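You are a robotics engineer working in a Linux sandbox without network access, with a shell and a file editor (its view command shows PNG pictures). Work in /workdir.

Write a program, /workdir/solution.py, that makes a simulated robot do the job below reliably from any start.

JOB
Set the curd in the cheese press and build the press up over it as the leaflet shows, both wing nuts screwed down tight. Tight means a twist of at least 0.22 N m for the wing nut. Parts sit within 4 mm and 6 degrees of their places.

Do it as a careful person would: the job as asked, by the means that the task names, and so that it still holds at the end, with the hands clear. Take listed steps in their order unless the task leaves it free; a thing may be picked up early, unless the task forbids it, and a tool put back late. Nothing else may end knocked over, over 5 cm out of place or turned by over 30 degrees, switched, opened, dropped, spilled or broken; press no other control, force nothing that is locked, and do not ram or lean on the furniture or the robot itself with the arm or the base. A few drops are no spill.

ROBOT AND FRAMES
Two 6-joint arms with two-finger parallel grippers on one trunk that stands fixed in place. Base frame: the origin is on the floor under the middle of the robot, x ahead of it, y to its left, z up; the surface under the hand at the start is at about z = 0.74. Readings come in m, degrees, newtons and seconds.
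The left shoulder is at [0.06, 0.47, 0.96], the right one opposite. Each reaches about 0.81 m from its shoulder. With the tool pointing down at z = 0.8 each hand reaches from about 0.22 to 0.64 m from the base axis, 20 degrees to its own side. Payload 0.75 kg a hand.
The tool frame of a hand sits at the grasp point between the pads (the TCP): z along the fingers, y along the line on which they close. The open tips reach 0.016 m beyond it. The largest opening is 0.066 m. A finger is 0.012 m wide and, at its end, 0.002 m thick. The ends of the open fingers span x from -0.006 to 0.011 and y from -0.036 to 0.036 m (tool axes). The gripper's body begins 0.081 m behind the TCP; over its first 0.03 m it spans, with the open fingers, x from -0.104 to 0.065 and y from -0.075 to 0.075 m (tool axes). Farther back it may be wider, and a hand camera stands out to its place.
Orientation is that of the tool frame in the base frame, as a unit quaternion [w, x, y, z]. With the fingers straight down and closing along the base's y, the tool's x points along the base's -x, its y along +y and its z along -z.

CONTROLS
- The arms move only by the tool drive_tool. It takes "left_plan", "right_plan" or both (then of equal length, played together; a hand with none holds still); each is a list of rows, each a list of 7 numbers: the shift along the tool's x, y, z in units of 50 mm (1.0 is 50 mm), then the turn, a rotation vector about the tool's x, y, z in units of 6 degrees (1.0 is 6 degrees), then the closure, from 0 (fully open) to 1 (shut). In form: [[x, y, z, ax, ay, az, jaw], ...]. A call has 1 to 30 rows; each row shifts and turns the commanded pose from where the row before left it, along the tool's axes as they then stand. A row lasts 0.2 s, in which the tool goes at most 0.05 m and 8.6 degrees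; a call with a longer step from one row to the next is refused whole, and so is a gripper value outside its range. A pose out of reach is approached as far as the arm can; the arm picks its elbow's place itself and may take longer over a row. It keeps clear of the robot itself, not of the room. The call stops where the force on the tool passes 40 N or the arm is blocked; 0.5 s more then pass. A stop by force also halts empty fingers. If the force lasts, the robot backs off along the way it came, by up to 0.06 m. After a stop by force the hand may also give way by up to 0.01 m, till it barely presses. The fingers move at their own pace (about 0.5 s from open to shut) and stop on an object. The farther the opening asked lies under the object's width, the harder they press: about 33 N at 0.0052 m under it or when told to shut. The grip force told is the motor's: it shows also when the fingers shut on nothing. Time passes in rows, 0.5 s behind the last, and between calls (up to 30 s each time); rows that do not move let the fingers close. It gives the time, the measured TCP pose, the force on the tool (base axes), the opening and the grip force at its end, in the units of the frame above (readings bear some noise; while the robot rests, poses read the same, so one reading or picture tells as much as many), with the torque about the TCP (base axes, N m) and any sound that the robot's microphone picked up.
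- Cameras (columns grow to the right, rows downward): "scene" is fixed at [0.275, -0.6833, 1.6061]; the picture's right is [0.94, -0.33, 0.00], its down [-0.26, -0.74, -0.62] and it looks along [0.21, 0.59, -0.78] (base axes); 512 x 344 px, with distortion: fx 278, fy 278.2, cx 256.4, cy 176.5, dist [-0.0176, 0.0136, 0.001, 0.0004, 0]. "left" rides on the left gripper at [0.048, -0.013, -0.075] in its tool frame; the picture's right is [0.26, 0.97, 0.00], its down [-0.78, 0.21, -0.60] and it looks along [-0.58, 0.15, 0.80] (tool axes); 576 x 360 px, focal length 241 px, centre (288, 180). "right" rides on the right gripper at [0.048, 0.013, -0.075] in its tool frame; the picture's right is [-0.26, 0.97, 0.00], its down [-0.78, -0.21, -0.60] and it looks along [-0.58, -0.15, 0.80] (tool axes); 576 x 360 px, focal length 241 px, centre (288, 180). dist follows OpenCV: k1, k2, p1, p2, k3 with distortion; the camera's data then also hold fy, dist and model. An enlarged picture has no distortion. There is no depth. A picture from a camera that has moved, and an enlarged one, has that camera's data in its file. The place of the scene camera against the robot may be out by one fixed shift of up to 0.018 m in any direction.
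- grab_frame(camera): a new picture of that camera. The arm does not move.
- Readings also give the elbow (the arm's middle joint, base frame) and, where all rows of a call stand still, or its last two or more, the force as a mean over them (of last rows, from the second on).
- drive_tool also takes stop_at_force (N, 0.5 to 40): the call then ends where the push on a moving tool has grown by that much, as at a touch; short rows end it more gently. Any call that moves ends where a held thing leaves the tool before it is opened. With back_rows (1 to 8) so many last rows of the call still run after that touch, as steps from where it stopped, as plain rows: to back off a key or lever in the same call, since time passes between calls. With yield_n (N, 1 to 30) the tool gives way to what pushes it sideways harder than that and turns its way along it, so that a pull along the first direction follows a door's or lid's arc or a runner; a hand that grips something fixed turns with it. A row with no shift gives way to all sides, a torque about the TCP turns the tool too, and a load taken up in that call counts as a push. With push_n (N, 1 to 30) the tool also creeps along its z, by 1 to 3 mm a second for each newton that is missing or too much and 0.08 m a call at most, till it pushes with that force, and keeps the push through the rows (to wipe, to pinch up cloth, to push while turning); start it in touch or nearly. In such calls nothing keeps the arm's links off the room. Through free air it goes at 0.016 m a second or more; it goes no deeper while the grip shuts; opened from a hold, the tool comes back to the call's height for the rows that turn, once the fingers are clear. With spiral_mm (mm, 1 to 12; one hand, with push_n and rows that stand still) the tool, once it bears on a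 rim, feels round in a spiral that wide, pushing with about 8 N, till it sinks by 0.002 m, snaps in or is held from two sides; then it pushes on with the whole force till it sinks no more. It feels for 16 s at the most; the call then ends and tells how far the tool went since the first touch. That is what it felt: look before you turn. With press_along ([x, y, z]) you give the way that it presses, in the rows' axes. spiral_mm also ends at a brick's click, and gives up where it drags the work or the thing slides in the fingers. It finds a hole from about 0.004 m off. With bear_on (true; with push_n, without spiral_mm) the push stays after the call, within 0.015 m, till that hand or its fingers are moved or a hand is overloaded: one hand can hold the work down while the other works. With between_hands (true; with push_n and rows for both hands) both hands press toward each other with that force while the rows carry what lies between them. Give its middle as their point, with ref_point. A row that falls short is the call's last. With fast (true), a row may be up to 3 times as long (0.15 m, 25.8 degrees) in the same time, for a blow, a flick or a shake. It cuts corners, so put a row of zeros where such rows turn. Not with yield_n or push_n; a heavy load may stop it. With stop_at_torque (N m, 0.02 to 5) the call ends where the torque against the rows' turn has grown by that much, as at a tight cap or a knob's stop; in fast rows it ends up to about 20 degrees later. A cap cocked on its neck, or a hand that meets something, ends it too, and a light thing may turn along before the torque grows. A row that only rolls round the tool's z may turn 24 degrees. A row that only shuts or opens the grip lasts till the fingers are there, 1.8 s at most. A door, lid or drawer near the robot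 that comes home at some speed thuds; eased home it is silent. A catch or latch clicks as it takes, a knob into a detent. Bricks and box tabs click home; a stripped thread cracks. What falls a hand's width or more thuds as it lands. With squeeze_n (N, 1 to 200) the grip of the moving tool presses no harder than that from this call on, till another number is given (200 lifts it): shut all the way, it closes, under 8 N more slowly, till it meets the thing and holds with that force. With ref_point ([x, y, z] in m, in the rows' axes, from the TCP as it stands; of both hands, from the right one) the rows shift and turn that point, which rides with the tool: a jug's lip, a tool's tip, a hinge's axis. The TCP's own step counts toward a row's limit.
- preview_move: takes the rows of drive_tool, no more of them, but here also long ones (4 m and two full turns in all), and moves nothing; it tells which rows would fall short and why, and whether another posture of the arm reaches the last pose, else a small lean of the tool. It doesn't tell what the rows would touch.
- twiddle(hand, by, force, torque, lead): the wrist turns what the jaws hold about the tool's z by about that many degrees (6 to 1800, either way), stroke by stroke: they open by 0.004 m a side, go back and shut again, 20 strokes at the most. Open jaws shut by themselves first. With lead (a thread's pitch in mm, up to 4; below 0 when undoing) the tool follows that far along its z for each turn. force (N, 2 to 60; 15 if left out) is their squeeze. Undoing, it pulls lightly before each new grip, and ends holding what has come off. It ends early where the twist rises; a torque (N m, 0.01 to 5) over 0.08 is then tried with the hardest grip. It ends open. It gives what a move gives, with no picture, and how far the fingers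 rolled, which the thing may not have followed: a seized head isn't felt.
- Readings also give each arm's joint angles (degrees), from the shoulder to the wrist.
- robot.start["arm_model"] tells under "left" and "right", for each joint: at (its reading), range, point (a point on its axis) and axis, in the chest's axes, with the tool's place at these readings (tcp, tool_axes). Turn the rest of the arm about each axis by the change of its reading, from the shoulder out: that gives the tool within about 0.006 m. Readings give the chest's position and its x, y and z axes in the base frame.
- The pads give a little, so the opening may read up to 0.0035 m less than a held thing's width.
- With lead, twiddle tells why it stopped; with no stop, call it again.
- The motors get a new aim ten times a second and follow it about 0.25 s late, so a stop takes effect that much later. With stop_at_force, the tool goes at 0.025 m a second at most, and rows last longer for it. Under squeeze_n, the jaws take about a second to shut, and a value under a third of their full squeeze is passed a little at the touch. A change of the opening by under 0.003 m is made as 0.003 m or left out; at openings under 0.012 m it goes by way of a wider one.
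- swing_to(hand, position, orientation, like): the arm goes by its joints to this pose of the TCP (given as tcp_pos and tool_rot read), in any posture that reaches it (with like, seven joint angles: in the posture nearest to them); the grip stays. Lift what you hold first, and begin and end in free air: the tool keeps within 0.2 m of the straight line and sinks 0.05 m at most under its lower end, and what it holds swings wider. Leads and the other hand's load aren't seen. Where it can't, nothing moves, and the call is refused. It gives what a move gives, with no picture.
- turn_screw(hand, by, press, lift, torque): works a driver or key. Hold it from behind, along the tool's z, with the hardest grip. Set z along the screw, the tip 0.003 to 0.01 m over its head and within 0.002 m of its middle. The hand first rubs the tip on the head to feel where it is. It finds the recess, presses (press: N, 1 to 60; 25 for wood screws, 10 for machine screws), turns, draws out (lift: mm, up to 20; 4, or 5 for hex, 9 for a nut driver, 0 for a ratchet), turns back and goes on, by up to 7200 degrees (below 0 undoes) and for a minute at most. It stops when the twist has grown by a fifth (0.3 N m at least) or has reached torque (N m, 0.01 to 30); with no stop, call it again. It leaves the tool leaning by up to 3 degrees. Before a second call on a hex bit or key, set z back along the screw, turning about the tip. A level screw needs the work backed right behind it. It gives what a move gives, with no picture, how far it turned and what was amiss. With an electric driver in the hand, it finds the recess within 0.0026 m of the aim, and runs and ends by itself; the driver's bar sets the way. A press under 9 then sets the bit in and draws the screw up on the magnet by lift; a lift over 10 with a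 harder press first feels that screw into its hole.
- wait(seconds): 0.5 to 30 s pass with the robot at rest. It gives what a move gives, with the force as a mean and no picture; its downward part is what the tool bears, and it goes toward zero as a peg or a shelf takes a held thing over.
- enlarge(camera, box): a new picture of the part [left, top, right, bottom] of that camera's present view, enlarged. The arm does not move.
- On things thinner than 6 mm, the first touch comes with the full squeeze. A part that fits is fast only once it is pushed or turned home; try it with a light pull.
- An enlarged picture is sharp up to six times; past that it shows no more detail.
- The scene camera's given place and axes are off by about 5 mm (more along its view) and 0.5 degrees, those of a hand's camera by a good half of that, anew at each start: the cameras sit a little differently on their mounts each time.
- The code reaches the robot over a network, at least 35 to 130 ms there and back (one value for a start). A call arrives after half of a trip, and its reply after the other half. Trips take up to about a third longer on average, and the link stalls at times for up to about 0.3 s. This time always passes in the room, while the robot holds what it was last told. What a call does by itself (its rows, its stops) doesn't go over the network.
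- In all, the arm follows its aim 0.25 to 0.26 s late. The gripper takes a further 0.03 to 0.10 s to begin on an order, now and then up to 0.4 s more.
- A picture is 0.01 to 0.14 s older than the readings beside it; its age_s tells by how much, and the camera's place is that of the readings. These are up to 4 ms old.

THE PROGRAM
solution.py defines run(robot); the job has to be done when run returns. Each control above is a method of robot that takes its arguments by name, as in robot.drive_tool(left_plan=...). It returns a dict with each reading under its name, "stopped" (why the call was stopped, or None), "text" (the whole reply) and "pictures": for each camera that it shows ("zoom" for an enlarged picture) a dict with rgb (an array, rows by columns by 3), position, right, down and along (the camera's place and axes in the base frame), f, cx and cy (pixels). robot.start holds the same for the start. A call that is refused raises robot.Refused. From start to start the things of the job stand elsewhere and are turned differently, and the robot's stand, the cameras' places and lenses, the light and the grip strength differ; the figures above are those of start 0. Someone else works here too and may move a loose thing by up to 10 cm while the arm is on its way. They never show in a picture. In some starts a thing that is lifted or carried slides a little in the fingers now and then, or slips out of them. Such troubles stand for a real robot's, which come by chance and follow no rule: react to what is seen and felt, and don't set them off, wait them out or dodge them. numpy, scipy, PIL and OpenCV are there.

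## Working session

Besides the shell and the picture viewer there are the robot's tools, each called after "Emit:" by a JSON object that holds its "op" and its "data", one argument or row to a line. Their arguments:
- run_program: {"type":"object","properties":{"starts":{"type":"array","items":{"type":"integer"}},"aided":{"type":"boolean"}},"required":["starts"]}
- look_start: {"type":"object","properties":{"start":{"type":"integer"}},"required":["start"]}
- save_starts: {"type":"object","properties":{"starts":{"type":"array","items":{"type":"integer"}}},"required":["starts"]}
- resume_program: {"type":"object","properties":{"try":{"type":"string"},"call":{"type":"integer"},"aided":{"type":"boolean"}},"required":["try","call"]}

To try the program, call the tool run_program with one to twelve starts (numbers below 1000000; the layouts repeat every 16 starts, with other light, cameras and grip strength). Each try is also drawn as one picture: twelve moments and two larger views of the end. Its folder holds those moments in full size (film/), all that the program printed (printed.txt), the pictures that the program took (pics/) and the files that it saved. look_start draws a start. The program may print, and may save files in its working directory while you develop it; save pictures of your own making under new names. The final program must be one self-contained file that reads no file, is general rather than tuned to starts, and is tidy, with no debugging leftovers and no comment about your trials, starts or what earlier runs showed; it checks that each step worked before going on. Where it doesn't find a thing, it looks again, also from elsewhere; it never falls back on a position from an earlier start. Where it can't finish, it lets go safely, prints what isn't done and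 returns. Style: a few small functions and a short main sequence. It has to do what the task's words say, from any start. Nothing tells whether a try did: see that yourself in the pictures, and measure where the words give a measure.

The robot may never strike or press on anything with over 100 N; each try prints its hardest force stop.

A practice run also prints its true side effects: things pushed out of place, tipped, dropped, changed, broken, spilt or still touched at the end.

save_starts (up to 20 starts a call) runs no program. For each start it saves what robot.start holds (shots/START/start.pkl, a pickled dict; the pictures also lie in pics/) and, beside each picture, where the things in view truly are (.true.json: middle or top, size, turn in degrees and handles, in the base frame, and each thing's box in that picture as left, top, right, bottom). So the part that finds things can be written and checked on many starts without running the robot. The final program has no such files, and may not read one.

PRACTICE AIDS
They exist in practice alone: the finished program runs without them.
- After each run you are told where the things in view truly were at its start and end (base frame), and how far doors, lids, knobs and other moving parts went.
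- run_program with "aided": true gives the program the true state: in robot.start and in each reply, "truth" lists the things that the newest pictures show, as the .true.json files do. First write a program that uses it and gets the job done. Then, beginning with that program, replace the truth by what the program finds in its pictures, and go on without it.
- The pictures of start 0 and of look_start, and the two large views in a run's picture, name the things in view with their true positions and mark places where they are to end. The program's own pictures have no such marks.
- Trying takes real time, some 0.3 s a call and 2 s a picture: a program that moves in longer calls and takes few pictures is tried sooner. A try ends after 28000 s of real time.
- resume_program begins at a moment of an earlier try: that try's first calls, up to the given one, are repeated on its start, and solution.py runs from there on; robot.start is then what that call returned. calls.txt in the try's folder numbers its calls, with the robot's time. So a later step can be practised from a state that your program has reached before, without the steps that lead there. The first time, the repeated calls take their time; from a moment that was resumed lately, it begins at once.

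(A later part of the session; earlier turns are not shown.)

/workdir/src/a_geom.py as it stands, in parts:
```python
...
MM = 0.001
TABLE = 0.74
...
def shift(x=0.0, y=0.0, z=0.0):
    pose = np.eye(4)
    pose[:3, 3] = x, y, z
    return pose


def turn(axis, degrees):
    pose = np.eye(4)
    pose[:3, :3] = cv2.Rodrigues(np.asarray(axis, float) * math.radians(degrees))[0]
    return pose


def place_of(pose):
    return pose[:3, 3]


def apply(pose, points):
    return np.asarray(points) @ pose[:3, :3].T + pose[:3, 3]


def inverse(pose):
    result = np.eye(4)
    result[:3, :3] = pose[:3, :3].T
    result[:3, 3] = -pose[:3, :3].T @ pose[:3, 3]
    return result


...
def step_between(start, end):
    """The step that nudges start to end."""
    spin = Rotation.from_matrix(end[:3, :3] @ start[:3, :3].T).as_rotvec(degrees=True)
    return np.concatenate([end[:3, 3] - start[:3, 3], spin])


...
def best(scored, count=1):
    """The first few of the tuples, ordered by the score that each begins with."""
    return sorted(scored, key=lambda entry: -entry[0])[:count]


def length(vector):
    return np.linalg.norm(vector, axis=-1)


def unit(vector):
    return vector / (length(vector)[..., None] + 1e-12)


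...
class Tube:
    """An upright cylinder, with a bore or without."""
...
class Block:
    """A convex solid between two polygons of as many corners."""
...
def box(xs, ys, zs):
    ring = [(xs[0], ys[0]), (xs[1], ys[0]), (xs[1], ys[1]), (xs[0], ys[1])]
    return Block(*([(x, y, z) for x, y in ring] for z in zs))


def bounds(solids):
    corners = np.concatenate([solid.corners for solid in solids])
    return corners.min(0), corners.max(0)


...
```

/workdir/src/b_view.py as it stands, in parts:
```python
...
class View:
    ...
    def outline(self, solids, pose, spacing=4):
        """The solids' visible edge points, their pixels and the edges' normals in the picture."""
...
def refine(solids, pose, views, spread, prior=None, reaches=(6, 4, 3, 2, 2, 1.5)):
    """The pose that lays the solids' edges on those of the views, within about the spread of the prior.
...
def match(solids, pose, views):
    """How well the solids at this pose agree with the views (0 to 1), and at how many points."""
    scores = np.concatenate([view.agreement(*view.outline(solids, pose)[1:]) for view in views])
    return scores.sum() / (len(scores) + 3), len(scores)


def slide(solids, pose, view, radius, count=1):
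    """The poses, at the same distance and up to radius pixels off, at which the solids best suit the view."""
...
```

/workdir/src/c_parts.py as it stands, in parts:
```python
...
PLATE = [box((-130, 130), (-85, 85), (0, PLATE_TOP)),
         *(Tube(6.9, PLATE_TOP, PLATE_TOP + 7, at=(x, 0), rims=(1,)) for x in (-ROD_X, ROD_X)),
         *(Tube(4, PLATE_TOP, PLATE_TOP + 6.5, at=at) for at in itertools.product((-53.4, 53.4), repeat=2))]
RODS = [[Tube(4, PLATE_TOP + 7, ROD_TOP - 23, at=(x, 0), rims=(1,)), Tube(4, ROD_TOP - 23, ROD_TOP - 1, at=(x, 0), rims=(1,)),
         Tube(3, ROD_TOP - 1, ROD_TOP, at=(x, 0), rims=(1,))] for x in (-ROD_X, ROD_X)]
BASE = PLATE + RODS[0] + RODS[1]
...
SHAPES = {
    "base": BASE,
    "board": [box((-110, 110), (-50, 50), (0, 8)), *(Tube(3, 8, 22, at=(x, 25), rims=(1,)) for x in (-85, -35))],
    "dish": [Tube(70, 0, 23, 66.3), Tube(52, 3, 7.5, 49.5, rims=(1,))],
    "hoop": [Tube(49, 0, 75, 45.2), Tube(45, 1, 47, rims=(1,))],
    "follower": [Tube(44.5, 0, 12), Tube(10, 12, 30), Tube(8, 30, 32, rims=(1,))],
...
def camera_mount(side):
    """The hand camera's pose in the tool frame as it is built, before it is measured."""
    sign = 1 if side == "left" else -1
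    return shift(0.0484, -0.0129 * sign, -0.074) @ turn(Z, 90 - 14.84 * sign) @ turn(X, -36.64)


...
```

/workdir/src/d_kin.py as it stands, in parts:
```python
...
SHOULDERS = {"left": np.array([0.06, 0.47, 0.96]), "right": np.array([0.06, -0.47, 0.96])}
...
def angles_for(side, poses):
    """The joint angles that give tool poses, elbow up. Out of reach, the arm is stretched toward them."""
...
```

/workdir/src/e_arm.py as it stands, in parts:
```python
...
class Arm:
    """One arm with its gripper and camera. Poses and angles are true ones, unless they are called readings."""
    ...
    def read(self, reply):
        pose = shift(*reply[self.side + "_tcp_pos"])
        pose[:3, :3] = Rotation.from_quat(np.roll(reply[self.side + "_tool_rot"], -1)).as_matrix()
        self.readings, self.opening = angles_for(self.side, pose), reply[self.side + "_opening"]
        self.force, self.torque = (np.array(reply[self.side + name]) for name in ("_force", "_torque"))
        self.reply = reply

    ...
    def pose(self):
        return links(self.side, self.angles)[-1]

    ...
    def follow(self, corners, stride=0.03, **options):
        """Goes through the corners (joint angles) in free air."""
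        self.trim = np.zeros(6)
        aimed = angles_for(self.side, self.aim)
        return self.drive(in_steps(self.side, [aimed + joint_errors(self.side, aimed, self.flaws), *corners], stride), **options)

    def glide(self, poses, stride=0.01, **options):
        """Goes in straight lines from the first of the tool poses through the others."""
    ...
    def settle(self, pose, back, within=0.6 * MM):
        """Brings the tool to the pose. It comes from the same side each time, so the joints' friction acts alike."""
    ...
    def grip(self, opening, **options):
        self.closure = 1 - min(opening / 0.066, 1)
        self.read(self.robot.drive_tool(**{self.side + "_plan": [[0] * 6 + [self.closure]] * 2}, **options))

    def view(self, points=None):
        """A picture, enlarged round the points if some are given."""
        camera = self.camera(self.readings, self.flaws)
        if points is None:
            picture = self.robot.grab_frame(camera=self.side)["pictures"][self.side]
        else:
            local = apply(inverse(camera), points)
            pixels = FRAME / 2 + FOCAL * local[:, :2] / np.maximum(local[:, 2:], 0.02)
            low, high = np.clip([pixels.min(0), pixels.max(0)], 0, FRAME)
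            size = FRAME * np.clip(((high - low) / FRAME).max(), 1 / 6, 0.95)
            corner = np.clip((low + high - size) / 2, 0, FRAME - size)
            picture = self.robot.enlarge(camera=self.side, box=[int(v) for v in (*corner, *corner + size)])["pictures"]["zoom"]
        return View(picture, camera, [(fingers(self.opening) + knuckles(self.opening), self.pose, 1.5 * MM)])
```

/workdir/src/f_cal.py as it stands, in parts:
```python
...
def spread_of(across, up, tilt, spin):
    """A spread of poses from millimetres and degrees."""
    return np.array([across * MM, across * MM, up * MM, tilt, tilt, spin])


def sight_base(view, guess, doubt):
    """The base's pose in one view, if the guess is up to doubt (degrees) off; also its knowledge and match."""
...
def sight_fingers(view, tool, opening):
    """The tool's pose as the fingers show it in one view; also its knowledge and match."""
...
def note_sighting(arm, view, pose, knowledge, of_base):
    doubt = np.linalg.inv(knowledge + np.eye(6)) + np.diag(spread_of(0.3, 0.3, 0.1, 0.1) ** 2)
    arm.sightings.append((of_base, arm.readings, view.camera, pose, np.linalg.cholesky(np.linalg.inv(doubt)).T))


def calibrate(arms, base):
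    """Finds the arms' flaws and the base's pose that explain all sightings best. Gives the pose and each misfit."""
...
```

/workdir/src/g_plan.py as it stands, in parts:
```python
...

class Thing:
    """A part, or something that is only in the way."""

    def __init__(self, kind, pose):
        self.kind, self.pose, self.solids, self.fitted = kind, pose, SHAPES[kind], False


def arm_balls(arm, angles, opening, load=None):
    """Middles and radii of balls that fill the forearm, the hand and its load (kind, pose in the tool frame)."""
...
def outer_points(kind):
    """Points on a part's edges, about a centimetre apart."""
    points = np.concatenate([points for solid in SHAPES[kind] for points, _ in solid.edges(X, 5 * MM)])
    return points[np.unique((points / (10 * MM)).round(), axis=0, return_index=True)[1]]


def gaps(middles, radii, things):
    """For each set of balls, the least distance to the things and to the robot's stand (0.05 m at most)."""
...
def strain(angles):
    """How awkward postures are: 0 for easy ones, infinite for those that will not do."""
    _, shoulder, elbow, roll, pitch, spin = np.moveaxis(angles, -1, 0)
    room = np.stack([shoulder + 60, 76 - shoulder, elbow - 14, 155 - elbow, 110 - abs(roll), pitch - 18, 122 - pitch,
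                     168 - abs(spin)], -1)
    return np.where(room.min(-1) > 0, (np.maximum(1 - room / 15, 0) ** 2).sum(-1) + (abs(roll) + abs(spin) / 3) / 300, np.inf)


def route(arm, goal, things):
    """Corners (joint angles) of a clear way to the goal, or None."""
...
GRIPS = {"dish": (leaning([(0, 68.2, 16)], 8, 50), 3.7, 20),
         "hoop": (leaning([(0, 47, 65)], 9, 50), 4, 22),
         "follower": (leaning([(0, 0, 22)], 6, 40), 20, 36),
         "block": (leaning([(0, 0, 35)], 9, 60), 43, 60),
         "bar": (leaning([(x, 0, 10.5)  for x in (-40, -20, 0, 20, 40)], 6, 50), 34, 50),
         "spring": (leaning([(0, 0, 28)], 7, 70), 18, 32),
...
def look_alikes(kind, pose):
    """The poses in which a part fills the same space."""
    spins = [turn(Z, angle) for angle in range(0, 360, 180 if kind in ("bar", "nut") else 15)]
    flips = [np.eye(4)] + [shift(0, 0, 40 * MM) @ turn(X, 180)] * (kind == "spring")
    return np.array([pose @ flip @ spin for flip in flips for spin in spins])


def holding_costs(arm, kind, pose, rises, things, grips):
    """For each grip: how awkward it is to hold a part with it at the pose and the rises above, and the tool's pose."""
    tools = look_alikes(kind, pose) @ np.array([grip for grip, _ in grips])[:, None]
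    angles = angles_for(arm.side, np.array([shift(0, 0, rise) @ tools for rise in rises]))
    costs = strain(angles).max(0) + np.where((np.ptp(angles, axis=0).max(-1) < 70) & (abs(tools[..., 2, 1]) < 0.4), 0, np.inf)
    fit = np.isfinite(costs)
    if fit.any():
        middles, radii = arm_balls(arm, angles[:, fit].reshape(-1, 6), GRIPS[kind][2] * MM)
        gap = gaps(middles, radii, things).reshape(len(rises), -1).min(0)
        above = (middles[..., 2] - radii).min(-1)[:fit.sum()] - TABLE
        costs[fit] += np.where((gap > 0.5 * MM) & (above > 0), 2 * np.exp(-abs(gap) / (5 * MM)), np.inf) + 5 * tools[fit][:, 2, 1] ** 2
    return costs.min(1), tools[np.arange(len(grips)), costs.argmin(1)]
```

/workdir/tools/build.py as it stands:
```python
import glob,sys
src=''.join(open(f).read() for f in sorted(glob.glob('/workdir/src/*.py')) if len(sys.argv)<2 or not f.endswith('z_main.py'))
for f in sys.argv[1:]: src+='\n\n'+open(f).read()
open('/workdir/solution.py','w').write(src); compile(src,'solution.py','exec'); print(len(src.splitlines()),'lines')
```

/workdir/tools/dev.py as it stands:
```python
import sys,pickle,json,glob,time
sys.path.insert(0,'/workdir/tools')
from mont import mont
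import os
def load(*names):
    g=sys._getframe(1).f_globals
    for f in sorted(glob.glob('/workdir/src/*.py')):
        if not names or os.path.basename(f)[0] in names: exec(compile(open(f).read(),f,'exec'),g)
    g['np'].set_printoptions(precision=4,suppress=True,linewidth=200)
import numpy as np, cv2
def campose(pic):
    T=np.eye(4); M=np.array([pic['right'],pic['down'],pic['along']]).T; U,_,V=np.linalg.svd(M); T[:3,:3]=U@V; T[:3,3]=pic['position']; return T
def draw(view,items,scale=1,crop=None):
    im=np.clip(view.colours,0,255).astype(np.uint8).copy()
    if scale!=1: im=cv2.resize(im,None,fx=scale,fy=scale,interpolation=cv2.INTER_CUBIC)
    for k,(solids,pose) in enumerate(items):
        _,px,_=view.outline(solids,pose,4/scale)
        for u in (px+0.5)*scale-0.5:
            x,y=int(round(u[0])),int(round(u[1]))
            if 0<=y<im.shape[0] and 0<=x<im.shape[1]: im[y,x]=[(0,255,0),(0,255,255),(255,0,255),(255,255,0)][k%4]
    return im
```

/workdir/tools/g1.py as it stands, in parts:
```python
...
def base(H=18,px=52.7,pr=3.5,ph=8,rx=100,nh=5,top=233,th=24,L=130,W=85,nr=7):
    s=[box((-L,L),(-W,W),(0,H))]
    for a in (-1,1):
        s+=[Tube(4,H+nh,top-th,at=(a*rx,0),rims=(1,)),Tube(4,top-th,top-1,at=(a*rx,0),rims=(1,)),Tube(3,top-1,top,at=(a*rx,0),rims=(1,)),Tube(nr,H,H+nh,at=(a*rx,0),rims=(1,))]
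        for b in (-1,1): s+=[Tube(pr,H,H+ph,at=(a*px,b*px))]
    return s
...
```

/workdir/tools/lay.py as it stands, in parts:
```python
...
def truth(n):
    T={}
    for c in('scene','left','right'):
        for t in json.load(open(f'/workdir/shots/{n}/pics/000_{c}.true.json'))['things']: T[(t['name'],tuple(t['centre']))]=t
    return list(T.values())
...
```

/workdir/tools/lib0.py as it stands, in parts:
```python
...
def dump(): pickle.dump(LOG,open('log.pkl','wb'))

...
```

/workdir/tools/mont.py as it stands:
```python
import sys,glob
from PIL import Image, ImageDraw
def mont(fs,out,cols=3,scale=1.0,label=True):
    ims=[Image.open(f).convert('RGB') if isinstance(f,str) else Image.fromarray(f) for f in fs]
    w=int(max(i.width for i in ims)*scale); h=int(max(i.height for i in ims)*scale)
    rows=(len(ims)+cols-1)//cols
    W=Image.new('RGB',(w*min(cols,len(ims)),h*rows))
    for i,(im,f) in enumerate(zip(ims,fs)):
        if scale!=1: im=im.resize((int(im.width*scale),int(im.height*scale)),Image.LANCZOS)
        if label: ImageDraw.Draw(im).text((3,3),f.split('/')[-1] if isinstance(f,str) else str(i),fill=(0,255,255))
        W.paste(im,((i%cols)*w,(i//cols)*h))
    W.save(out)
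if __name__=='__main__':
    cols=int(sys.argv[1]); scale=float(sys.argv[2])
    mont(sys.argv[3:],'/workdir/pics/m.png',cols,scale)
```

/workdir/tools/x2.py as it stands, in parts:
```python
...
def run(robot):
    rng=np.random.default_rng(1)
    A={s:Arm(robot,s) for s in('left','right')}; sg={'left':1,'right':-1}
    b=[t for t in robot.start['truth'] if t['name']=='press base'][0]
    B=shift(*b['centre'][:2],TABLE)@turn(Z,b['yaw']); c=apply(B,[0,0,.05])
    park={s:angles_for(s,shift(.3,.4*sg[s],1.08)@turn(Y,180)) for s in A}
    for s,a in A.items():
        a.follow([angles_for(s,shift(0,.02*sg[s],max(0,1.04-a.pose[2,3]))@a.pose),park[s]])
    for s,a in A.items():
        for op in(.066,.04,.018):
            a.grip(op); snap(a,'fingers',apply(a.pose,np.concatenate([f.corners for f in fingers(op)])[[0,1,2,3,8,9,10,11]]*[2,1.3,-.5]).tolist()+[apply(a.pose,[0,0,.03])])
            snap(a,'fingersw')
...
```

View /workdir/pics/m.png

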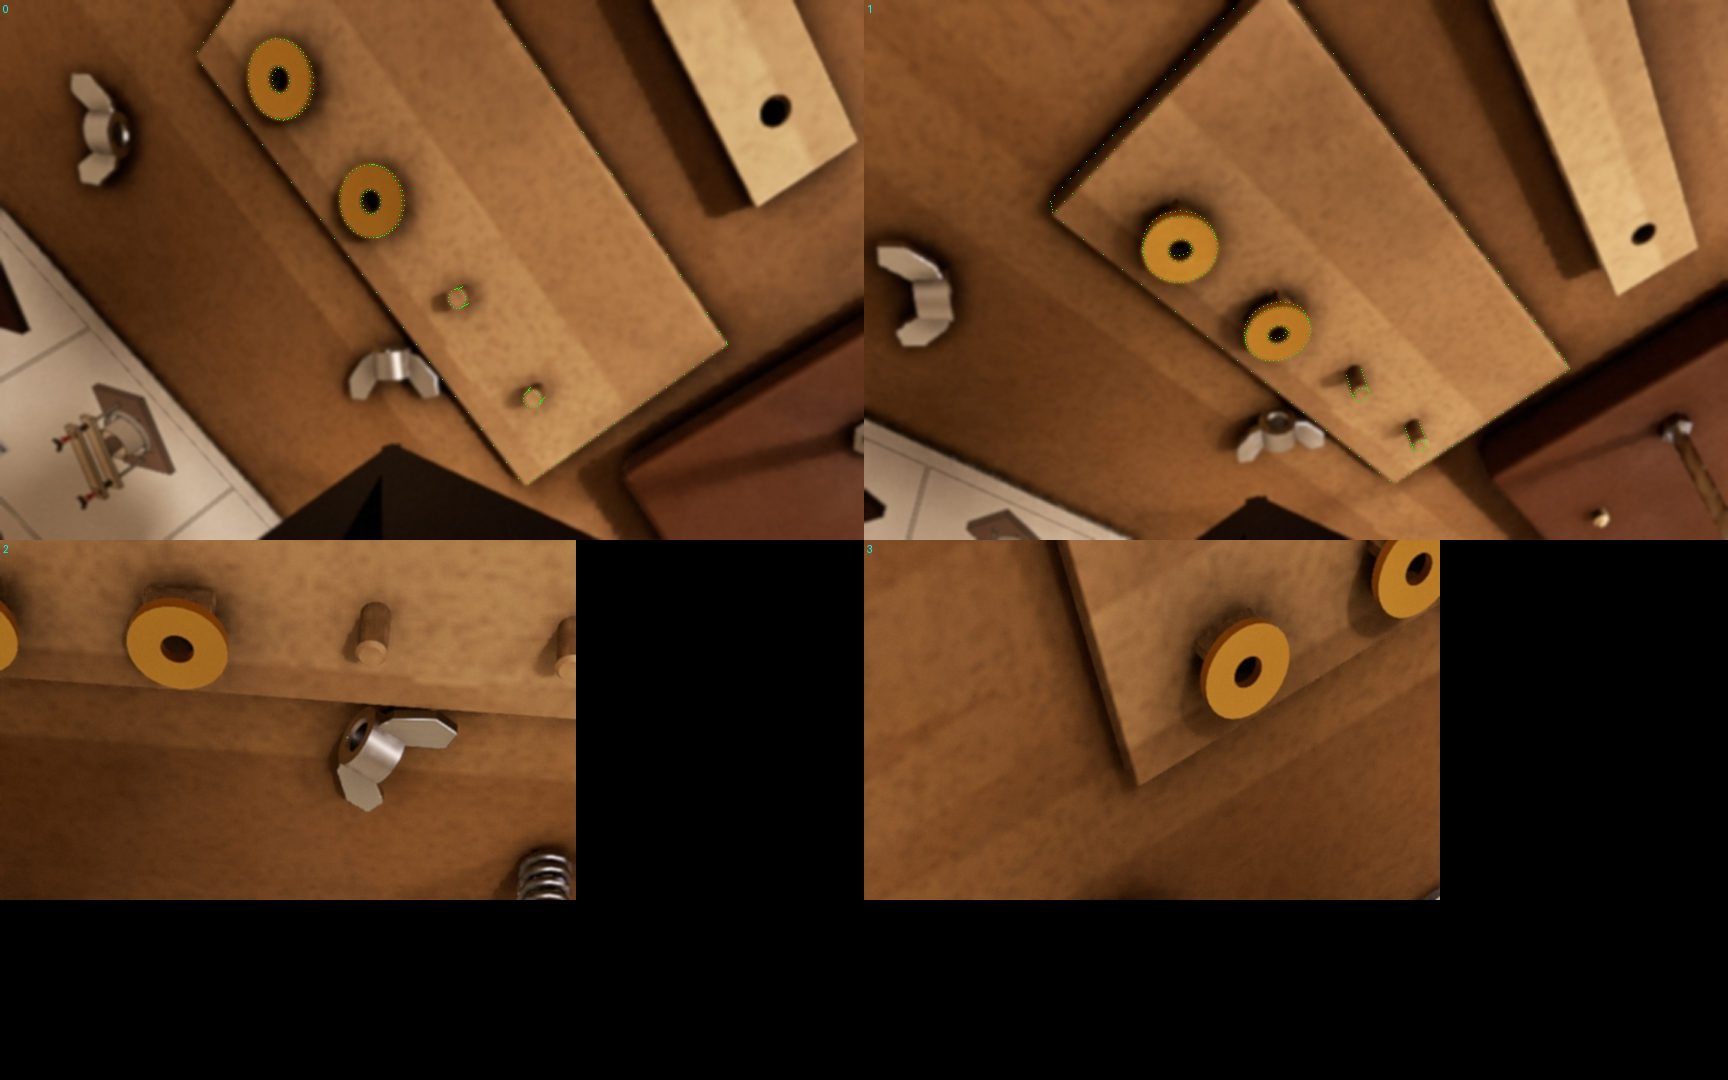

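```bash
cd /workdir; python3 - <<'E'
import re
p='src/c_parts.py'; s=open(p).read()
s=s.replace('''    "board": [box((-110, 110), (-50, 50), (0, 8)), *(Tube(3, 8, 22, at=(x, 25), rims=(1,)) for x in (-85, -35))],
''','''    "board": [box((-110, 110), (-50, 50), (0, 8)), *(Tube(3.5, 8, 22, at=(x, 20), rims=(1,)) for x in (-80, -30)),
              *(box((x - 8, x + 8), (17, 33), (8, 16)) for x in (20, 75))],
    "leaflet": [Block(*([(x, -96, 0), (x, 96, 0), (x, 0, 265)] for x in (-210, 210)))],
''')
open(p,'w').write(s)
p='src/g_plan.py'; s=open(p).read()
i=s.index('def holding_costs')
s=s[:i]+'''def holding_costs(arm, kind, pose, rise, things, grips):
    """For each grip: how awkward it is to hold a part with it at the pose and up to rise above, and the tool's pose."""
    tools = look_alikes(kind, pose) @ np.array([grip for grip, _ in grips])[:, None]
    angles = angles_for(arm.side, np.array([tools, *(tools @ shift(0, 0, -BACK * part) for part in (0.5, 1)),
                                            *(shift(0, 0, rise * part) @ tools for part in (0.5, 1))]))
    costs = strain(angles).max(0) + np.where((np.ptp(angles, axis=0).max(-1) < 70) & (abs(tools[..., 2, 1]) < 0.6), 0, np.inf)
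    fit = np.isfinite(costs)
    if fit.any():
        middles, radii = arm_balls(arm, angles[:, fit].reshape(-1, 6), GRIPS[kind][2] * MM)
        gap = gaps(middles, radii, things).reshape(len(angles), -1).min(0)
        above = (middles[..., 2] - radii).min(-1)[:fit.sum()] - TABLE
        costs[fit] += np.where((gap > 0.5 * MM) & (above > 0), 2 * np.exp(-abs(gap) / (5 * MM)), np.inf) + 5 * tools[fit][:, 2, 1] ** 2
    return costs.min(1), tools[np.arange(len(grips)), costs.argmin(1)]


def lying(kind, spot, yaw):
    """A part's pose on its side on the table."""
    low, high = bounds(SHAPES[kind])
    return shift(*spot[:2], spot[2] + high[0]) @ turn(Z, yaw) @ turn(Y, 90) @ shift(0, 0, -(low[2] + high[2]) / 2)


def resting_places(kind, things):
    """Poses on free spots of the table, where a part can be gripped anew."""
    reach = length(outer_points(kind)[:, :2]).max()
    spots = np.array(list(itertools.product(np.arange(0.22 + reach, 0.56, 0.02), np.arange(-0.44, 0.45, 0.02), [TABLE])))
    spots = spots[gaps(spots[:, None] + 10 * MM * Z, reach, things) > 20 * MM]
    chosen = []
    for home in [(0.3, 0), (0.36, -0.3), (0.36, 0.3)] * 3 + [(0.3, 0)] * 4:
        if len(spots):
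            chosen.append(spots[length(spots[:, :2] - home).argmin()])
            spots = spots[length(spots - chosen[-1]) > 0.05]
    return [shift(*spot) @ turn(Z, yaw) for spot in chosen for yaw in range(0, 180, 30 if kind in ("bar", "nut") else 180)] + [
        lying(kind, spot, yaw) for spot in chosen[:6] for yaw in range(0, 360, 45) if kind == "nut"]


def next_move(arms, thing, goal, rise, things):
    """The first of the easiest moves that bring a part to the goal: the arm, its grip and the part's next pose."""
    grips, others = GRIPS[thing.kind][0], [other for other in things if other is not thing]
    drawbacks = np.tile([drawback for _, drawback in grips], len(arms))

    def costs_at(pose, height, around):
        return np.concatenate([holding_costs(arm, thing.kind, pose, height, around, grips)[0] for arm in arms])

    first, places, costs = costs_at(thing.pose, LIFT, things), [goal], [costs_at(goal, rise, others)]
    if (first + drawbacks + costs[0]).min() > REGRIP + 2:
        places += resting_places(thing.kind, others)
        costs += [costs_at(pose, LIFT, others) for pose in places[1:]]
    costs, to_go = np.array(costs), np.r_[0, np.full(len(places) - 1, np.inf)]
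    for _ in range(3):
        to_go[1:] = (costs[1:] + drawbacks + (costs + to_go[:, None]).min(0)).min(1) + REGRIP
    totals = first + drawbacks + costs + to_go[:, None]
    if not np.isfinite(totals.min()):
        raise Trouble(f"no hand can take the {thing.kind} to its place")
    place, choice = np.unravel_index(totals.argmin(), totals.shape)
    return arms[choice // len(grips)], grips[choice % len(grips)][0], places[place]
'''
s=s.replace('''

class Thing:''','''BACK, LIFT, REGRIP = 0.05, 0.035, 3


class Trouble(Exception):
    """A step did not work."""


class Thing:''',1)
s=s.replace('''for x in (-40, -20, 0, 20, 40)], 6, 50)''','''for x in (-40, -20, 0, 20, 40)], 6, 50)''').replace('(x, 0, 10.5)  for','(x, 0, 10.5) for')
open(p,'w').write(s)
E
cat > tools/aid.py <<'E'
KINDS={'base':'base','dish':'dish','hoop':'hoop','follower':'follower','block':'block','bar':'bar','spring':'spring','washer':'washer','nut':'nut','board':'board','leaflet':'leaflet'}
def true_things(truth,nutsign=1):
    out=[]; seen=set()
    for t in truth:
        k=t['name'].split()[-1]; key=(k,tuple(t['centre']))
        if k not in KINDS or key in seen: continue
        seen.add(key); lo,hi=bounds(SHAPES[k])
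        if k=='nut': T=shift(*t['centre'])@turn(Z,t['yaw']-90+(0 if nutsign>0 else 180))@turn(Y,t['tilt'])@shift(0,0,-.0103)
        elif t['tilt']>5: T=shift(*t['centre'])@turn(Z,t['yaw'])@turn(Y,t['tilt'])@shift(0,0,-hi[2]/2)
        else: T=shift(*t['centre'][:2],t['foot_top_z'][0])@turn(Z,t['yaw'])
        out.append(Thing(k,T))
    if not any(t.kind=='leaflet' for t in out): out.append(Thing('leaflet',shift(.78,-.3,TABLE)@turn(Z,-90)))
    return out
E
cat > tools/t6.py <<'E'
from dev import *
from lay import truth
load('a','b','c','d','e','f','g'); exec(open('aid.py').read())
class Fake:
    def __init__(s,n): s.start=pickle.load(open(f'/workdir/shots/{n%16}/start.pkl','rb'))
STEPS=[('dish',0,22,7),('hoop',0,25,21),('follower',0,72,28),('block',0,84,20),('bar',0,129,104),('spring',1,147,86),('spring',-1,147,86),('bar',0,187,46),('washer',1,209,24),('washer',-1,209,24),('nut',1,230,3),('nut',-1,230,3)]
for n in map(int,sys.argv[1:]):
    things=true_things(truth(n)); arms=[Arm(Fake(n),s) for s in SHOULDERS]; base=[t for t in things if t.kind=='base'][0]; line=f'{n}: '; t0=time.time()
    for kind,rod,z,entry in STEPS:
        c=[t for t in things if t.kind==kind and not t.fitted]
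        if not c: line+=f'{kind}:? '; continue
        t=c[0]; goal=base.pose@shift(rod*.096,0,z*MM); line+=kind+':'
        for _ in range(4):
            try: arm,grip,to=next_move(arms,t,goal,entry*MM+.022,things)
            except Trouble: line+='X'; break
            line+='%s%d'%(arm.side[0].upper(),round(np.degrees(np.arccos(-grip[2,2])))); t.pose=to
            if to is goal: break
            line+='>'
        t.pose=goal; t.fitted=True; line+=' '
    print(line,round(time.time()-t0),flush=True)
E
cd tools; time python3 t6.py 0 1 2 3 4 5 6 7 8 9 10 11 12 13 14 15
```

```text
0: dish:L10 hoop:L30 follower:L20 block:R10 bar:X spring:R10 spring:R40 bar:R10 washer:R0 washer:R40 nut:X nut:R50  5
1: dish:L10 hoop:L30 follower:L20 block:L20 bar:X spring:R30 spring:L30 bar:R10 washer:R0 washer:R20 nut:R80 nut:R50  4
2: dish:L10 hoop:L10 follower:L20 block:L20 bar:X spring:R40 spring:R10 bar:R20 washer:R40 washer:R10 nut:R70>R60 nut:X  7
3: dish:L0 hoop:L0 follower:L0 block:L0 bar:R30 spring:R20 spring:L0 bar:R20 washer:R0 washer:R40 nut:X nut:R70>R50  5
4: dish:L0 hoop:L40 follower:L10 block:L0 bar:R30 spring:R0 spring:X bar:R20 washer:R10 washer:R40 nut:R50 nut:X  6
5: dish:L0 hoop:L0 follower:L10 block:L10 bar:X spring:R10 spring:R50 bar:R20 washer:R0 washer:R40 nut:X nut:R50  6
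6: dish:L10 hoop:L10 follower:L10 block:L10 bar:R20 spring:R0 spring:? bar:R20 washer:R0 washer:R40 nut:R40 nut:R90>R50  3
7: dish:L0 hoop:L40 follower:L10 block:L10 bar:L30>L30 spring:R20 spring:R40>L0 bar:R30 washer:R20 washer:X nut:R40 nut:?  7
8: dish:L0 hoop:L40 follower:L20 block:L0 bar:L30>L0 spring:R30 spring:R50 bar:R30 washer:R10 washer:R50 nut:X nut:R70  7
9: dish:L10 hoop:L20 follower:L20 block:L30 bar:X spring:R0 spring:R20 bar:R10 washer:R0 washer:R10 nut:R90>R50 nut:R70  7
10: dish:L0 hoop:L40 follower:L0 block:L10 bar:R20 spring:R10 spring:R40 bar:R10 washer:R0 washer:R30 nut:R50 nut:X  4
11: dish:L10 hoop:L20 follower:L30 block:L30 bar:R20 spring:R0 spring:? bar:R0 washer:R0 washer:R0 nut:R70 nut:R50  2
12: dish:L20 hoop:L20 follower:L30 block:L30 bar:X spring:R0>L50 spring:? bar:R0>L40 washer:X washer:R30 nut:X nut:R50  10
13: dish:L0 hoop:L20 follower:L10 block:L10 bar:R10 spring:L20 spring:R20 bar:R10 washer:R30 washer:R0 nut:L50 nut:?  2
14: dish:L0 hoop:L0 follower:L10 block:L10 bar:X spring:L40 spring:L0 bar:X washer:X washer:R50 nut:X nut:R90>L60  11
15: dish:L10 hoop:L40 follower:L20 block:L20 bar:X spring:R10 spring:R50 bar:R30 washer:R10 washer:R50 nut:X nut:R60  5
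real	1m28.700s
user	1m48.642s
sys	0m0.927s
```

```bash
cd /workdir; cat > src/h_move.py <<'E'


# ---------------------------------------------------------------- moving and looking

class Bench:
    """The arms and all that is known to stand on the table."""

    def __init__(self, robot):
        self.arms, self.things, self.base = [Arm(robot, side) for side in SHOULDERS], [], None


def travel(bench, arm, angles):
    way = route(arm, angles, bench.things)
    if way is None or not arm.follow([*way, way[-1]]):
        raise Trouble(f"the {arm.side} arm found no clear way")


def park(bench, arm):
    pose = shift(0.3, 0.9 * SHOULDERS[arm.side][1], 1.09) @ turn(Y, 180)
    if length(place_of(pose) - place_of(arm.pose)) > 0.03:
        travel(bench, arm, angles_for(arm.side, pose))


def go(bench, arm, pose):
    """Takes the tool to a pose, when the other arm has made room."""
    park(bench, next(other for other in bench.arms if other is not arm))
    travel(bench, arm, angles_for(arm.side, pose))


def vantages(bench, arm, point, distances, count):
    """Tool poses, unlike each other, from which the arm's camera has a free view of the point."""
    chance = np.random.default_rng(1)
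    along = -unit(Z + chance.uniform(-0.9, 0.9, (800, 3)) * [1, 1, 0])
    right = unit(np.cross(along, chance.normal(size=(800, 3))))
    cameras = np.tile(np.eye(4), (800, 1, 1))
    cameras[:, :3] = np.stack([right, np.cross(along, right), along, point - along * chance.uniform(*distances, (800, 1))], -1)
    tools = cameras @ inverse(camera_mount(arm.side) @ turn(X, 14))
    angles = angles_for(arm.side, tools)
    middles, radii = arm_balls(arm, angles, 0.066)
    room = np.minimum(gaps(middles, radii, bench.things), (middles[..., 2] - radii).min(-1) - TABLE)
    sight = point - along[:, None] * np.linspace(0.03, distances[0], 12)[:, None]
    free = gaps(sight, 0, [thing for thing in bench.things if length(place_of(thing.pose) - point) > 0.06]) > 0.012
    costs, chosen = strain(angles) + np.where((room > 0.03) & free, 1 + along[:, 2], np.inf), []
    while len(chosen) < count and np.isfinite(costs.min()):
        chosen.append(costs.argmin())
        apart = length(np.c_[(angles - angles[chosen[-1]]) / 150, 2 * (along - along[chosen[-1]])])
        costs += 3 * np.exp(-apart ** 2)
    return tools[chosen]


def corners_of(solids, pose, margin=0.0):
    low, high = bounds(solids)
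    return apply(pose, list(itertools.product(*zip(low - margin, high + margin))))


def look(bench, arm, points, *subjects):
    """An enlarged view of the points, in which all but the subjects count as screens."""
    view = arm.view(points)
    if arm.load:
        arm.load[0].pose = arm.pose @ arm.load[1]
    view.screens += [(thing.solids, thing.pose, 2 * MM) for thing in bench.things if thing not in subjects]
    return view


def locate(solids, guess, views, spread):
    """The match and the pose of solids that lie within about the spread of the guess."""
    radius = 2 * spread[0] * views[-1].focal / length(place_of(guess) - views[-1].eye)
    starts = [pose for _, pose in slide(solids, guess, views[-1], max(radius, 6), 3)] + [guess]
    fits = [refine(solids, pose, views, spread, guess, (12, 8, 6, 4, 3, 2, 2))[0] for pose in starts]
    return best([(match(solids, pose, views)[0], pose) for pose in fits])[0]


def measure_arms(bench):
    """Calibrates each arm and its camera on its own fingers and on the press's base."""
    base = bench.base
    for arm in bench.arms:
        park(bench, arm)
        for opening in (0.04, 0.05, 0.066):
            arm.grip(opening)
            view = arm.view(apply(arm.pose, np.array([(x, y, z) for x in (-15, 15) for y in (-50, 50) for z in (-10, 30)]) * MM))
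            score, pose, knowledge = sight_fingers(view, arm.pose, arm.opening)
            if score > 0.4:
                note_sighting(arm, view, pose, knowledge, False)
        for tool in vantages(bench, arm, apply(base.pose, 0.05 * Z), (0.27, 0.45), 10):
            go(bench, arm, tool)
            count = sum(sighting[0] for sighting in arm.sightings)
            view = look(bench, arm, corners_of(BASE, base.pose, 0.03 if count < 2 else 0.01), base)
            score, pose, knowledge = sight_base(view, base.pose, 6 if count < 3 else 3)
            if score > 0.5:
                note_sighting(arm, view, pose, knowledge, True)
                base.pose, _ = calibrate([other for other in bench.arms if other.sightings], base.pose)


# ---------------------------------------------------------------- taking and setting down

def tool_for(bench, arm, thing, pose, rise, grip):
    """The easiest tool pose that has a part in the grip at the pose."""
    around = [other for other in bench.things if other is not thing or pose is thing.pose]
    (cost,), (tool,) = holding_costs(arm, thing.kind, pose, rise, around, [(grip, 0)])
    if not np.isfinite(cost):
        raise Trouble(f"the grip on the {thing.kind} does not suit")
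    return tool


def take(bench, arm, thing, grip):
    """Grips a part, after a last look at it, and lifts it."""
    _, width, opening = GRIPS[thing.kind]
    tool = tool_for(bench, arm, thing, thing.pose, LIFT, grip)
    arm.grip(opening * MM)
    go(bench, arm, tool @ shift(0, 0, -BACK))
    view = look(bench, arm, corners_of(thing.solids, thing.pose, 0.012), thing)
    score, pose = locate(thing.solids, thing.pose, [view], spread_of(4, 0.7, 0.3, 4))
    if score < 0.3:
        raise Trouble(f"the {thing.kind} is not where it was")
    tool, thing.pose = pose @ inverse(thing.pose) @ tool, pose
    near = tool @ shift(0, 0, -0.012)
    arm.glide([tool @ shift(0, 0, -BACK), near @ shift(0, 0, -0.018)])
    arm.settle(near, -tool[:3, 2])
    arm.glide([near, tool], 0.006)
    held = inverse(arm.pose) @ thing.pose
    arm.grip(0, squeeze_n=30)
    if abs(arm.opening / MM - width) > 5:
        let_go(arm, opening * MM)
        raise Trouble(f"the fingers missed the {thing.kind}")
    arm.load = thing, held
    arm.glide([tool, shift(0, 0, LIFT + 0.008) @ tool])


def let_go(arm, opening):
    arm.grip(opening)
    arm.load, tool = None, arm.pose
    arm.glide([tool, tool @ shift(0, 0, -BACK - 0.008)])


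def look_at_load(bench, arm, also):
    """Measures how the part lies in the hand, in a view that also shows the given points."""
    thing, held = arm.load
    view = look(bench, arm, np.r_[corners_of(thing.solids, arm.pose @ held, 0.005), also], thing)
    score, thing.pose = locate(thing.solids, arm.pose @ held, [view], spread_of(2.5, 2.5, 5, 3))
    arm.load = thing, inverse(arm.pose) @ thing.pose
    return view
E
cat > tools/dbg.py <<'E'
# development only: logs every fit as an overlay picture
import pickle,time,os
np.set_printoptions(precision=2,suppress=True,linewidth=200)
N=[0]; U=np.array([1e3,1e3,1e3,1,1,1]); CALLS=[0]; LAST={}
def kind_of(solids): return next((k for k,s in SHAPES.items() if s is solids),'x%d'%len(solids))
def overlay(view,items,name):
    im=np.clip(view.colours,0,255).astype(np.uint8).copy()
    for k,(solids,pose) in enumerate(items):
        for u in view.outline(solids,pose,5)[1]:
            x,y=int(round(u[0])),int(round(u[1]))
            if 0<=y<im.shape[0] and 0<=x<im.shape[1]: im[y,x]=[(0,255,0),(255,0,255),(0,255,255)][k%3]
    N[0]+=1; cv2.imwrite('o%03d_%s.jpg'%(N[0],name),im[:,:,::-1],[1,92]); return N[0]
_locate=locate
def locate(solids,guess,views,spread,*a,**k):
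    r=_locate(solids,guess,views,spread,*a,**k); n=overlay(views[-1],[(solids,r[1])],kind_of(solids))
    print('  o%d'%n,kind_of(solids),'match %.2f'%r[0],'step',step_between(guess,r[1])*U); return r
class Spy:
    def __init__(s,r): s.r=r; s.start=r.start; s.Refused=r.Refused; s.truth=r.start.get('truth')
    def __getattr__(s,n):
        def f(*a,**k):
            CALLS[0]+=1; o=getattr(s.r,n)(*a,**k); LAST['reply']=o
            if o.get('truth') and o.get('pictures'): s.truth=o['truth']
            if o.get('stopped'): print('  STOPPED call',CALLS[0],n,o['stopped'])
            for w in('thud','click','crack','sound','heard'):
                if w in o['text'] : print('  SOUND call',CALLS[0],[l for l in o['text'].splitlines() if w in l][:1]); break
            return o
        return f
def report(robot,base_name='press base'):
    robot.grab_frame(camera='scene'); T=robot.truth; b=[t for t in T if t['name']==base_name]
    if not b: return
    b=b[0]; B=shift(*b['centre'][:2],TABLE)@turn(Z,b['yaw'])
    print('  TRUTH base',b['centre'],b['yaw'],b['tilt'],[(t['name'].split()[-1],(apply(inverse(B),[*t['centre'][:2],t['foot_top_z'][0]])*1e3).round().tolist(),t['tilt']) for t in T if t is not b and (abs(apply(inverse(B),t['centre'])[:2])<[.13,.085]).all()])
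E
cat > tools/x3.py <<'E'
def nut_sign(bench,arm,t):
    go(bench,arm,vantages(bench,arm,place_of(t.pose),(.16,.2),1)[0])
    v=look(bench,arm,corners_of(t.solids,t.pose,.02),t); c=shift(0,0,.0103)
    t.pose=best([locate(t.solids,t.pose@c@turn(X,a)@inverse(c),[v],spread_of(4,1,1,5)) for a in(0,90,180,270)])[0][1]
def put(bench,arm,thing,target,entry,rod=None):
    rise=entry+.022; held=arm.load[1]
    tool=tool_for(bench,arm,thing,target,rise,inverse(held)); target=tool@held
    go(bench,arm,shift(0,0,rise)@tool)
    base=bench.base; fix=np.eye(4)
    if rod is None or thing.kind=='bar':
        v=look(bench,arm,corners_of(PLATE,base.pose,.01),base)
        s,P=locate(BASE,base.pose,[v],spread_of(3,3,.6,.6)); fix=P@inverse(base.pose)
    tip=apply(base.pose,[[(rod or 0)*.096,0,z] for z in(.19,.24)]) if rod else apply(target,[[0,0,0]])
    v=look_at_load(bench,arm,tip)
    if rod:
        v.screens=[s for s in v.screens if s[0] is not BASE]+[(thing.solids,thing.pose,1*MM)]
        s,P=locate(RODS[rod>0],base.pose,[v],spread_of(1.5,1,.01,.01)); fix=P@inverse(base.pose)
    tool=fix@target@inverse(arm.load[1]); above=shift(0,0,entry+.003)@tool
    arm.settle(above,Z); print('  settled',step_between(above,arm.pose)*U,'call',CALLS[0])
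    arm.glide([above,shift(0,0,-.002)@tool],.005); e=step_between(tool,arm.pose)*U; print('  down',e,arm.force,'call',CALLS[0])
    thing.pose=target
    return tool,e
STEPS=[('dish',None,22,7),('hoop',None,25,21),('follower',None,72,28),('block',None,84,20),('bar',0,129,104),('spring',1,147,86),('spring',-1,147,86),('bar',0,187,46),('washer',1,213,20),('washer',-1,213,20),('nut',1,230,3),('nut',-1,230,3)]
def run(robot):
    robot=Spy(robot); bench=Bench(robot); t0=time.time()
    for arm in bench.arms:
        arm.follow([angles_for(arm.side,shift(0,0,max(0,1.06-arm.pose[2,3]))@arm.pose)]); park(bench,arm)
    robot.grab_frame(camera='scene')
    bench.things=true_things(robot.truth); bench.base=base=[t for t in bench.things if t.kind=='base'][0]; B0=base.pose
    measure_arms(bench); print('calibrated',step_between(B0,base.pose)*U,calibrate(bench.arms,base.pose)[1],CALLS,time.time()-t0)
    pickle.dump([a.flaws for a in bench.arms]+[base.pose],open('flaws.pkl','wb'))
    for t in bench.things:
        if t is not base: t.pose=base.pose@inverse(B0)@t.pose
    for t in bench.things:
        if t.kind=='nut': nut_sign(bench,bench.arms[1],t)
    for kind,rod,z,entry in STEPS:
        c=[t for t in bench.things if t.kind==kind and not t.fitted]
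        if not c: print('no',kind); continue
        t=c[0]; goal=base.pose@shift((rod or 0)*.096,0,z*MM); arm=None
        try:
            while not t.fitted:
                arm,grip,to=next_move(bench.arms,t,goal,entry*MM+.022,bench.things)
                print(kind,arm.side,'lean',round(np.degrees(np.arccos(-grip[2,2]))),'final' if to is goal else 'via','call',CALLS[0])
                take(bench,arm,t,grip); print('  opening',arm.opening)
                put(bench,arm,t,to,entry*MM if to is goal else 0,rod if to is goal else None)
                let_go(arm,GRIPS[kind][2]*MM); t.fitted=to is goal
                arm.view(corners_of(t.solids,t.pose,.02)); report(robot)
        except Trouble as e:
            print('TROUBLE',e); t.fitted=True
            if arm and arm.load: break
    for arm in bench.arms: park(bench,arm)
    print(CALLS,time.time()-t0)
E
python3 tools/build.py tools/aid.py tools/dbg.py tools/x3.py
```

```text
974 lines
```

Emit:
{"op": "run_program", "data": {
  "starts": [3,10],
  "aided": true
}}

```text
start 3: the program ran to its end; ended at 302 s after 93 calls; force stops 0; side effects: cheese dish is still touched; picture: runs/013_start3/film.png
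truly, at the start (base frame, m): press base middle [0.393, 0.031, 0.857], turned -93.0 degrees; whey dish middle [0.28, 0.263, 0.752], turned -91.0 degrees; curd hoop middle [0.58, 0.236, 0.777], turned 161.0 degrees; round follower middle [0.522, 0.427, 0.756], turned 103.0 degrees; pusher block middle [0.325, 0.443, 0.762], turned 125.0 degrees; cross bar middle [0.269, -0.268, 0.749], turned -86.0 degrees; coil spring middle [0.579, -0.141, 0.76], turned -81.0 degrees; coil spring middle [0.232, 0.04, 0.76], turned 133.0 degrees; cross bar middle [0.351, -0.269, 0.749], turned -96.0 degrees; brass washer middle [0.487, -0.249, 0.757], turned -90.0 degrees; brass washer middle [0.487, -0.304, 0.757], turned -90.0 degrees; wing nut middle [0.529, -0.194, 0.748], turned 144.0 degrees; wing nut middle [0.568, -0.353, 0.748], turned 42.0 degrees; press parts board middle [0.463, -0.228, 0.751], turned -90.0 degrees; leaflet middle [0.73, -0.301, 0.873], turned -88.0 degrees
truly, at the end (base frame, m): press base middle [0.393, 0.031, 0.857], turned -93.0 degrees; whey dish middle [0.283, 0.358, 1.068], turned -46.0 degrees; curd hoop middle [0.58, 0.236, 0.777], turned 161.0 degrees; round follower middle [0.522, 0.427, 0.756], turned 103.0 degrees; pusher block middle [0.325, 0.443, 0.762], turned 125.0 degrees; cross bar middle [0.269, -0.268, 0.749], turned -86.0 degrees; coil spring middle [0.579, -0.141, 0.76], turned -81.0 degrees; coil spring middle [0.232, 0.04, 0.76], turned 133.0 degrees; cross bar middle [0.351, -0.269, 0.749], turned -96.0 degrees; brass washer middle [0.487, -0.249, 0.757], turned -90.0 degrees; brass washer middle [0.487, -0.304, 0.757], turned -90.0 degrees; wing nut middle [0.529, -0.194, 0.748], turned 144.0 degrees; wing nut middle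 [0.568, -0.353, 0.748], turned 42.0 degrees; press parts board middle [0.463, -0.228, 0.751], turned -90.0 degrees
calibrated [11.36  1.15  0.9   0.    0.    0.19] [ 0.48  1.73  1.62  4.14  5.86  2.83  1.12  5.19  2.47  2.68  4.31  1.99  1.94  0.69  0.95  0.72 13.23  3.26  3.82  2.7   2.74  4.37  1.9   3.89  2.15  9.09] [73] 238.98369240760803
  o1 nut match 0.66 step [-0.87 -1.53  0.6  -0.06 -0.23  0.68]
  o2 nut match 0.16 step [-0.38 -7.85 -0.1   0.1   0.09 -0.85]
  o3 nut match 0.27 step [-6.17 -9.13 -0.    0.04 -0.02 -0.26]
  o4 nut match 0.17 step [-2.71 -0.5  -0.1  -0.02 -0.04 -0.02]
  o5 nut match 0.65 step [-1.44 -1.59  0.32 -0.16 -0.28  0.03]
  o6 nut match 0.14 step [ 5.58  2.96  0.18 -0.04  0.02  3.9 ]
  o7 nut match 0.14 step [-8.39  5.01 -0.18 -0.01 -0.01 -2.26]
  o8 nut match 0.13 step [ 1.1   3.55 -0.    0.02 -0.02  2.09]
dish left lean 0 final call 77
  o9 dish match 0.73 step [-1.87  0.84  0.19 -0.04  0.03  0.  ]
  opening 0.002
TROUBLE the left arm found no clear way
[93] 280.11662125587463

start 10: the program ran to its end; ended at 315 s after 93 calls; force stops 0; side effects: cheese dish is still touched; picture: runs/013_start10/film.png
truly, at the start (base frame, m): press base middle [0.364, 0.0, 0.857], turned -111.0 degrees; whey dish middle [0.294, 0.246, 0.752], turned -91.0 degrees; curd hoop middle [0.658, 0.076, 0.777], turned 41.0 degrees; round follower middle [0.376, 0.48, 0.756], turned 54.0 degrees; pusher block middle [0.564, 0.206, 0.762], turned 143.0 degrees; cross bar middle [0.273, -0.303, 0.749], turned -75.0 degrees; coil spring middle [0.542, -0.168, 0.76], turned 58.0 degrees; coil spring middle [0.573, -0.281, 0.76], turned -150.0 degrees; cross bar middle [0.363, -0.297, 0.749], turned -90.0 degrees; brass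 washer middle [0.479, -0.304, 0.757], turned -87.0 degrees; brass washer middle [0.482, -0.359, 0.757], turned -87.0 degrees; wing nut middle [0.55, -0.234, 0.748], turned -18.0 degrees; wing nut middle [0.547, -0.057, 0.748], turned 129.0 degrees; press parts board middle [0.453, -0.285, 0.751], turned -87.0 degrees; leaflet middle [0.718, -0.232, 0.873], turned -88.0 degrees
truly, at the end (base frame, m): press base middle [0.364, 0.0, 0.857], turned -111.0 degrees; whey dish middle [0.289, 0.348, 1.064], turned -64.0 degrees; curd hoop middle [0.658, 0.076, 0.777], turned 41.0 degrees; round follower middle [0.376, 0.48, 0.756], turned 54.0 degrees; pusher block middle [0.564, 0.206, 0.762], turned 143.0 degrees; cross bar middle [0.273, -0.303, 0.749], turned -75.0 degrees; coil spring middle [0.542, -0.168, 0.76], turned 58.0 degrees; cross bar middle [0.363, -0.297, 0.749], turned -90.0 degrees; brass washer middle [0.482, -0.359, 0.757], turned -87.0 degrees; wing nut middle [0.55, -0.234, 0.748], turned -18.0 degrees; wing nut middle [0.547, -0.057, 0.748], turned 129.0 degrees; press parts board middle [0.453, -0.285, 0.751], turned -87.0 degrees
calibrated [7.23 6.85 1.37 0.   0.   0.56] [0.89 1.13 1.   4.08 2.66 4.86 1.02 2.7  2.48 2.93 2.66 5.1  2.31 1.57 1.81 1.54 1.98 2.62 4.78 5.58 5.19 3.92 5.52 5.15 2.68 4.81] [73] 238.98518538475037
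  o1 nut match 0.68 step [ 0.77  0.52  0.59 -0.17 -0.2  -0.27]
  o2 nut match 0.16 step [-2.93  5.67 -0.01  0.03  0.14  0.55]
  o3 nut match 0.12 step [-4.09  0.56 -0.09 -0.03  0.04  0.49]
  o4 nut match 0.14 step [-8.78  3.99 -0.13 -0.02 -0.05 -2.37]
  o5 nut match 0.60 step [-0.07  0.65  0.19  0.27 -0.37 -0.06]
  o6 nut match 0.12 step [-1.36 -7.46 -0.06 -0.07 -0.05 -0.5 ]
  o7 nut match 0.16 step [ 4.95  5.03  0.13 -0.1   0.05  0.63]
  o8 nut match 0.17 step [-0.92  1.02 -0.01 -0.02  0.   -0.26]
dish left lean 0 final call 77
  o9 dish match 0.69 step [-0.87 -0.21  0.13  0.02  0.01 -0.  ]
  opening 0.0021
TROUBLE the left arm found no clear way
[93] 282.9778003692627
```

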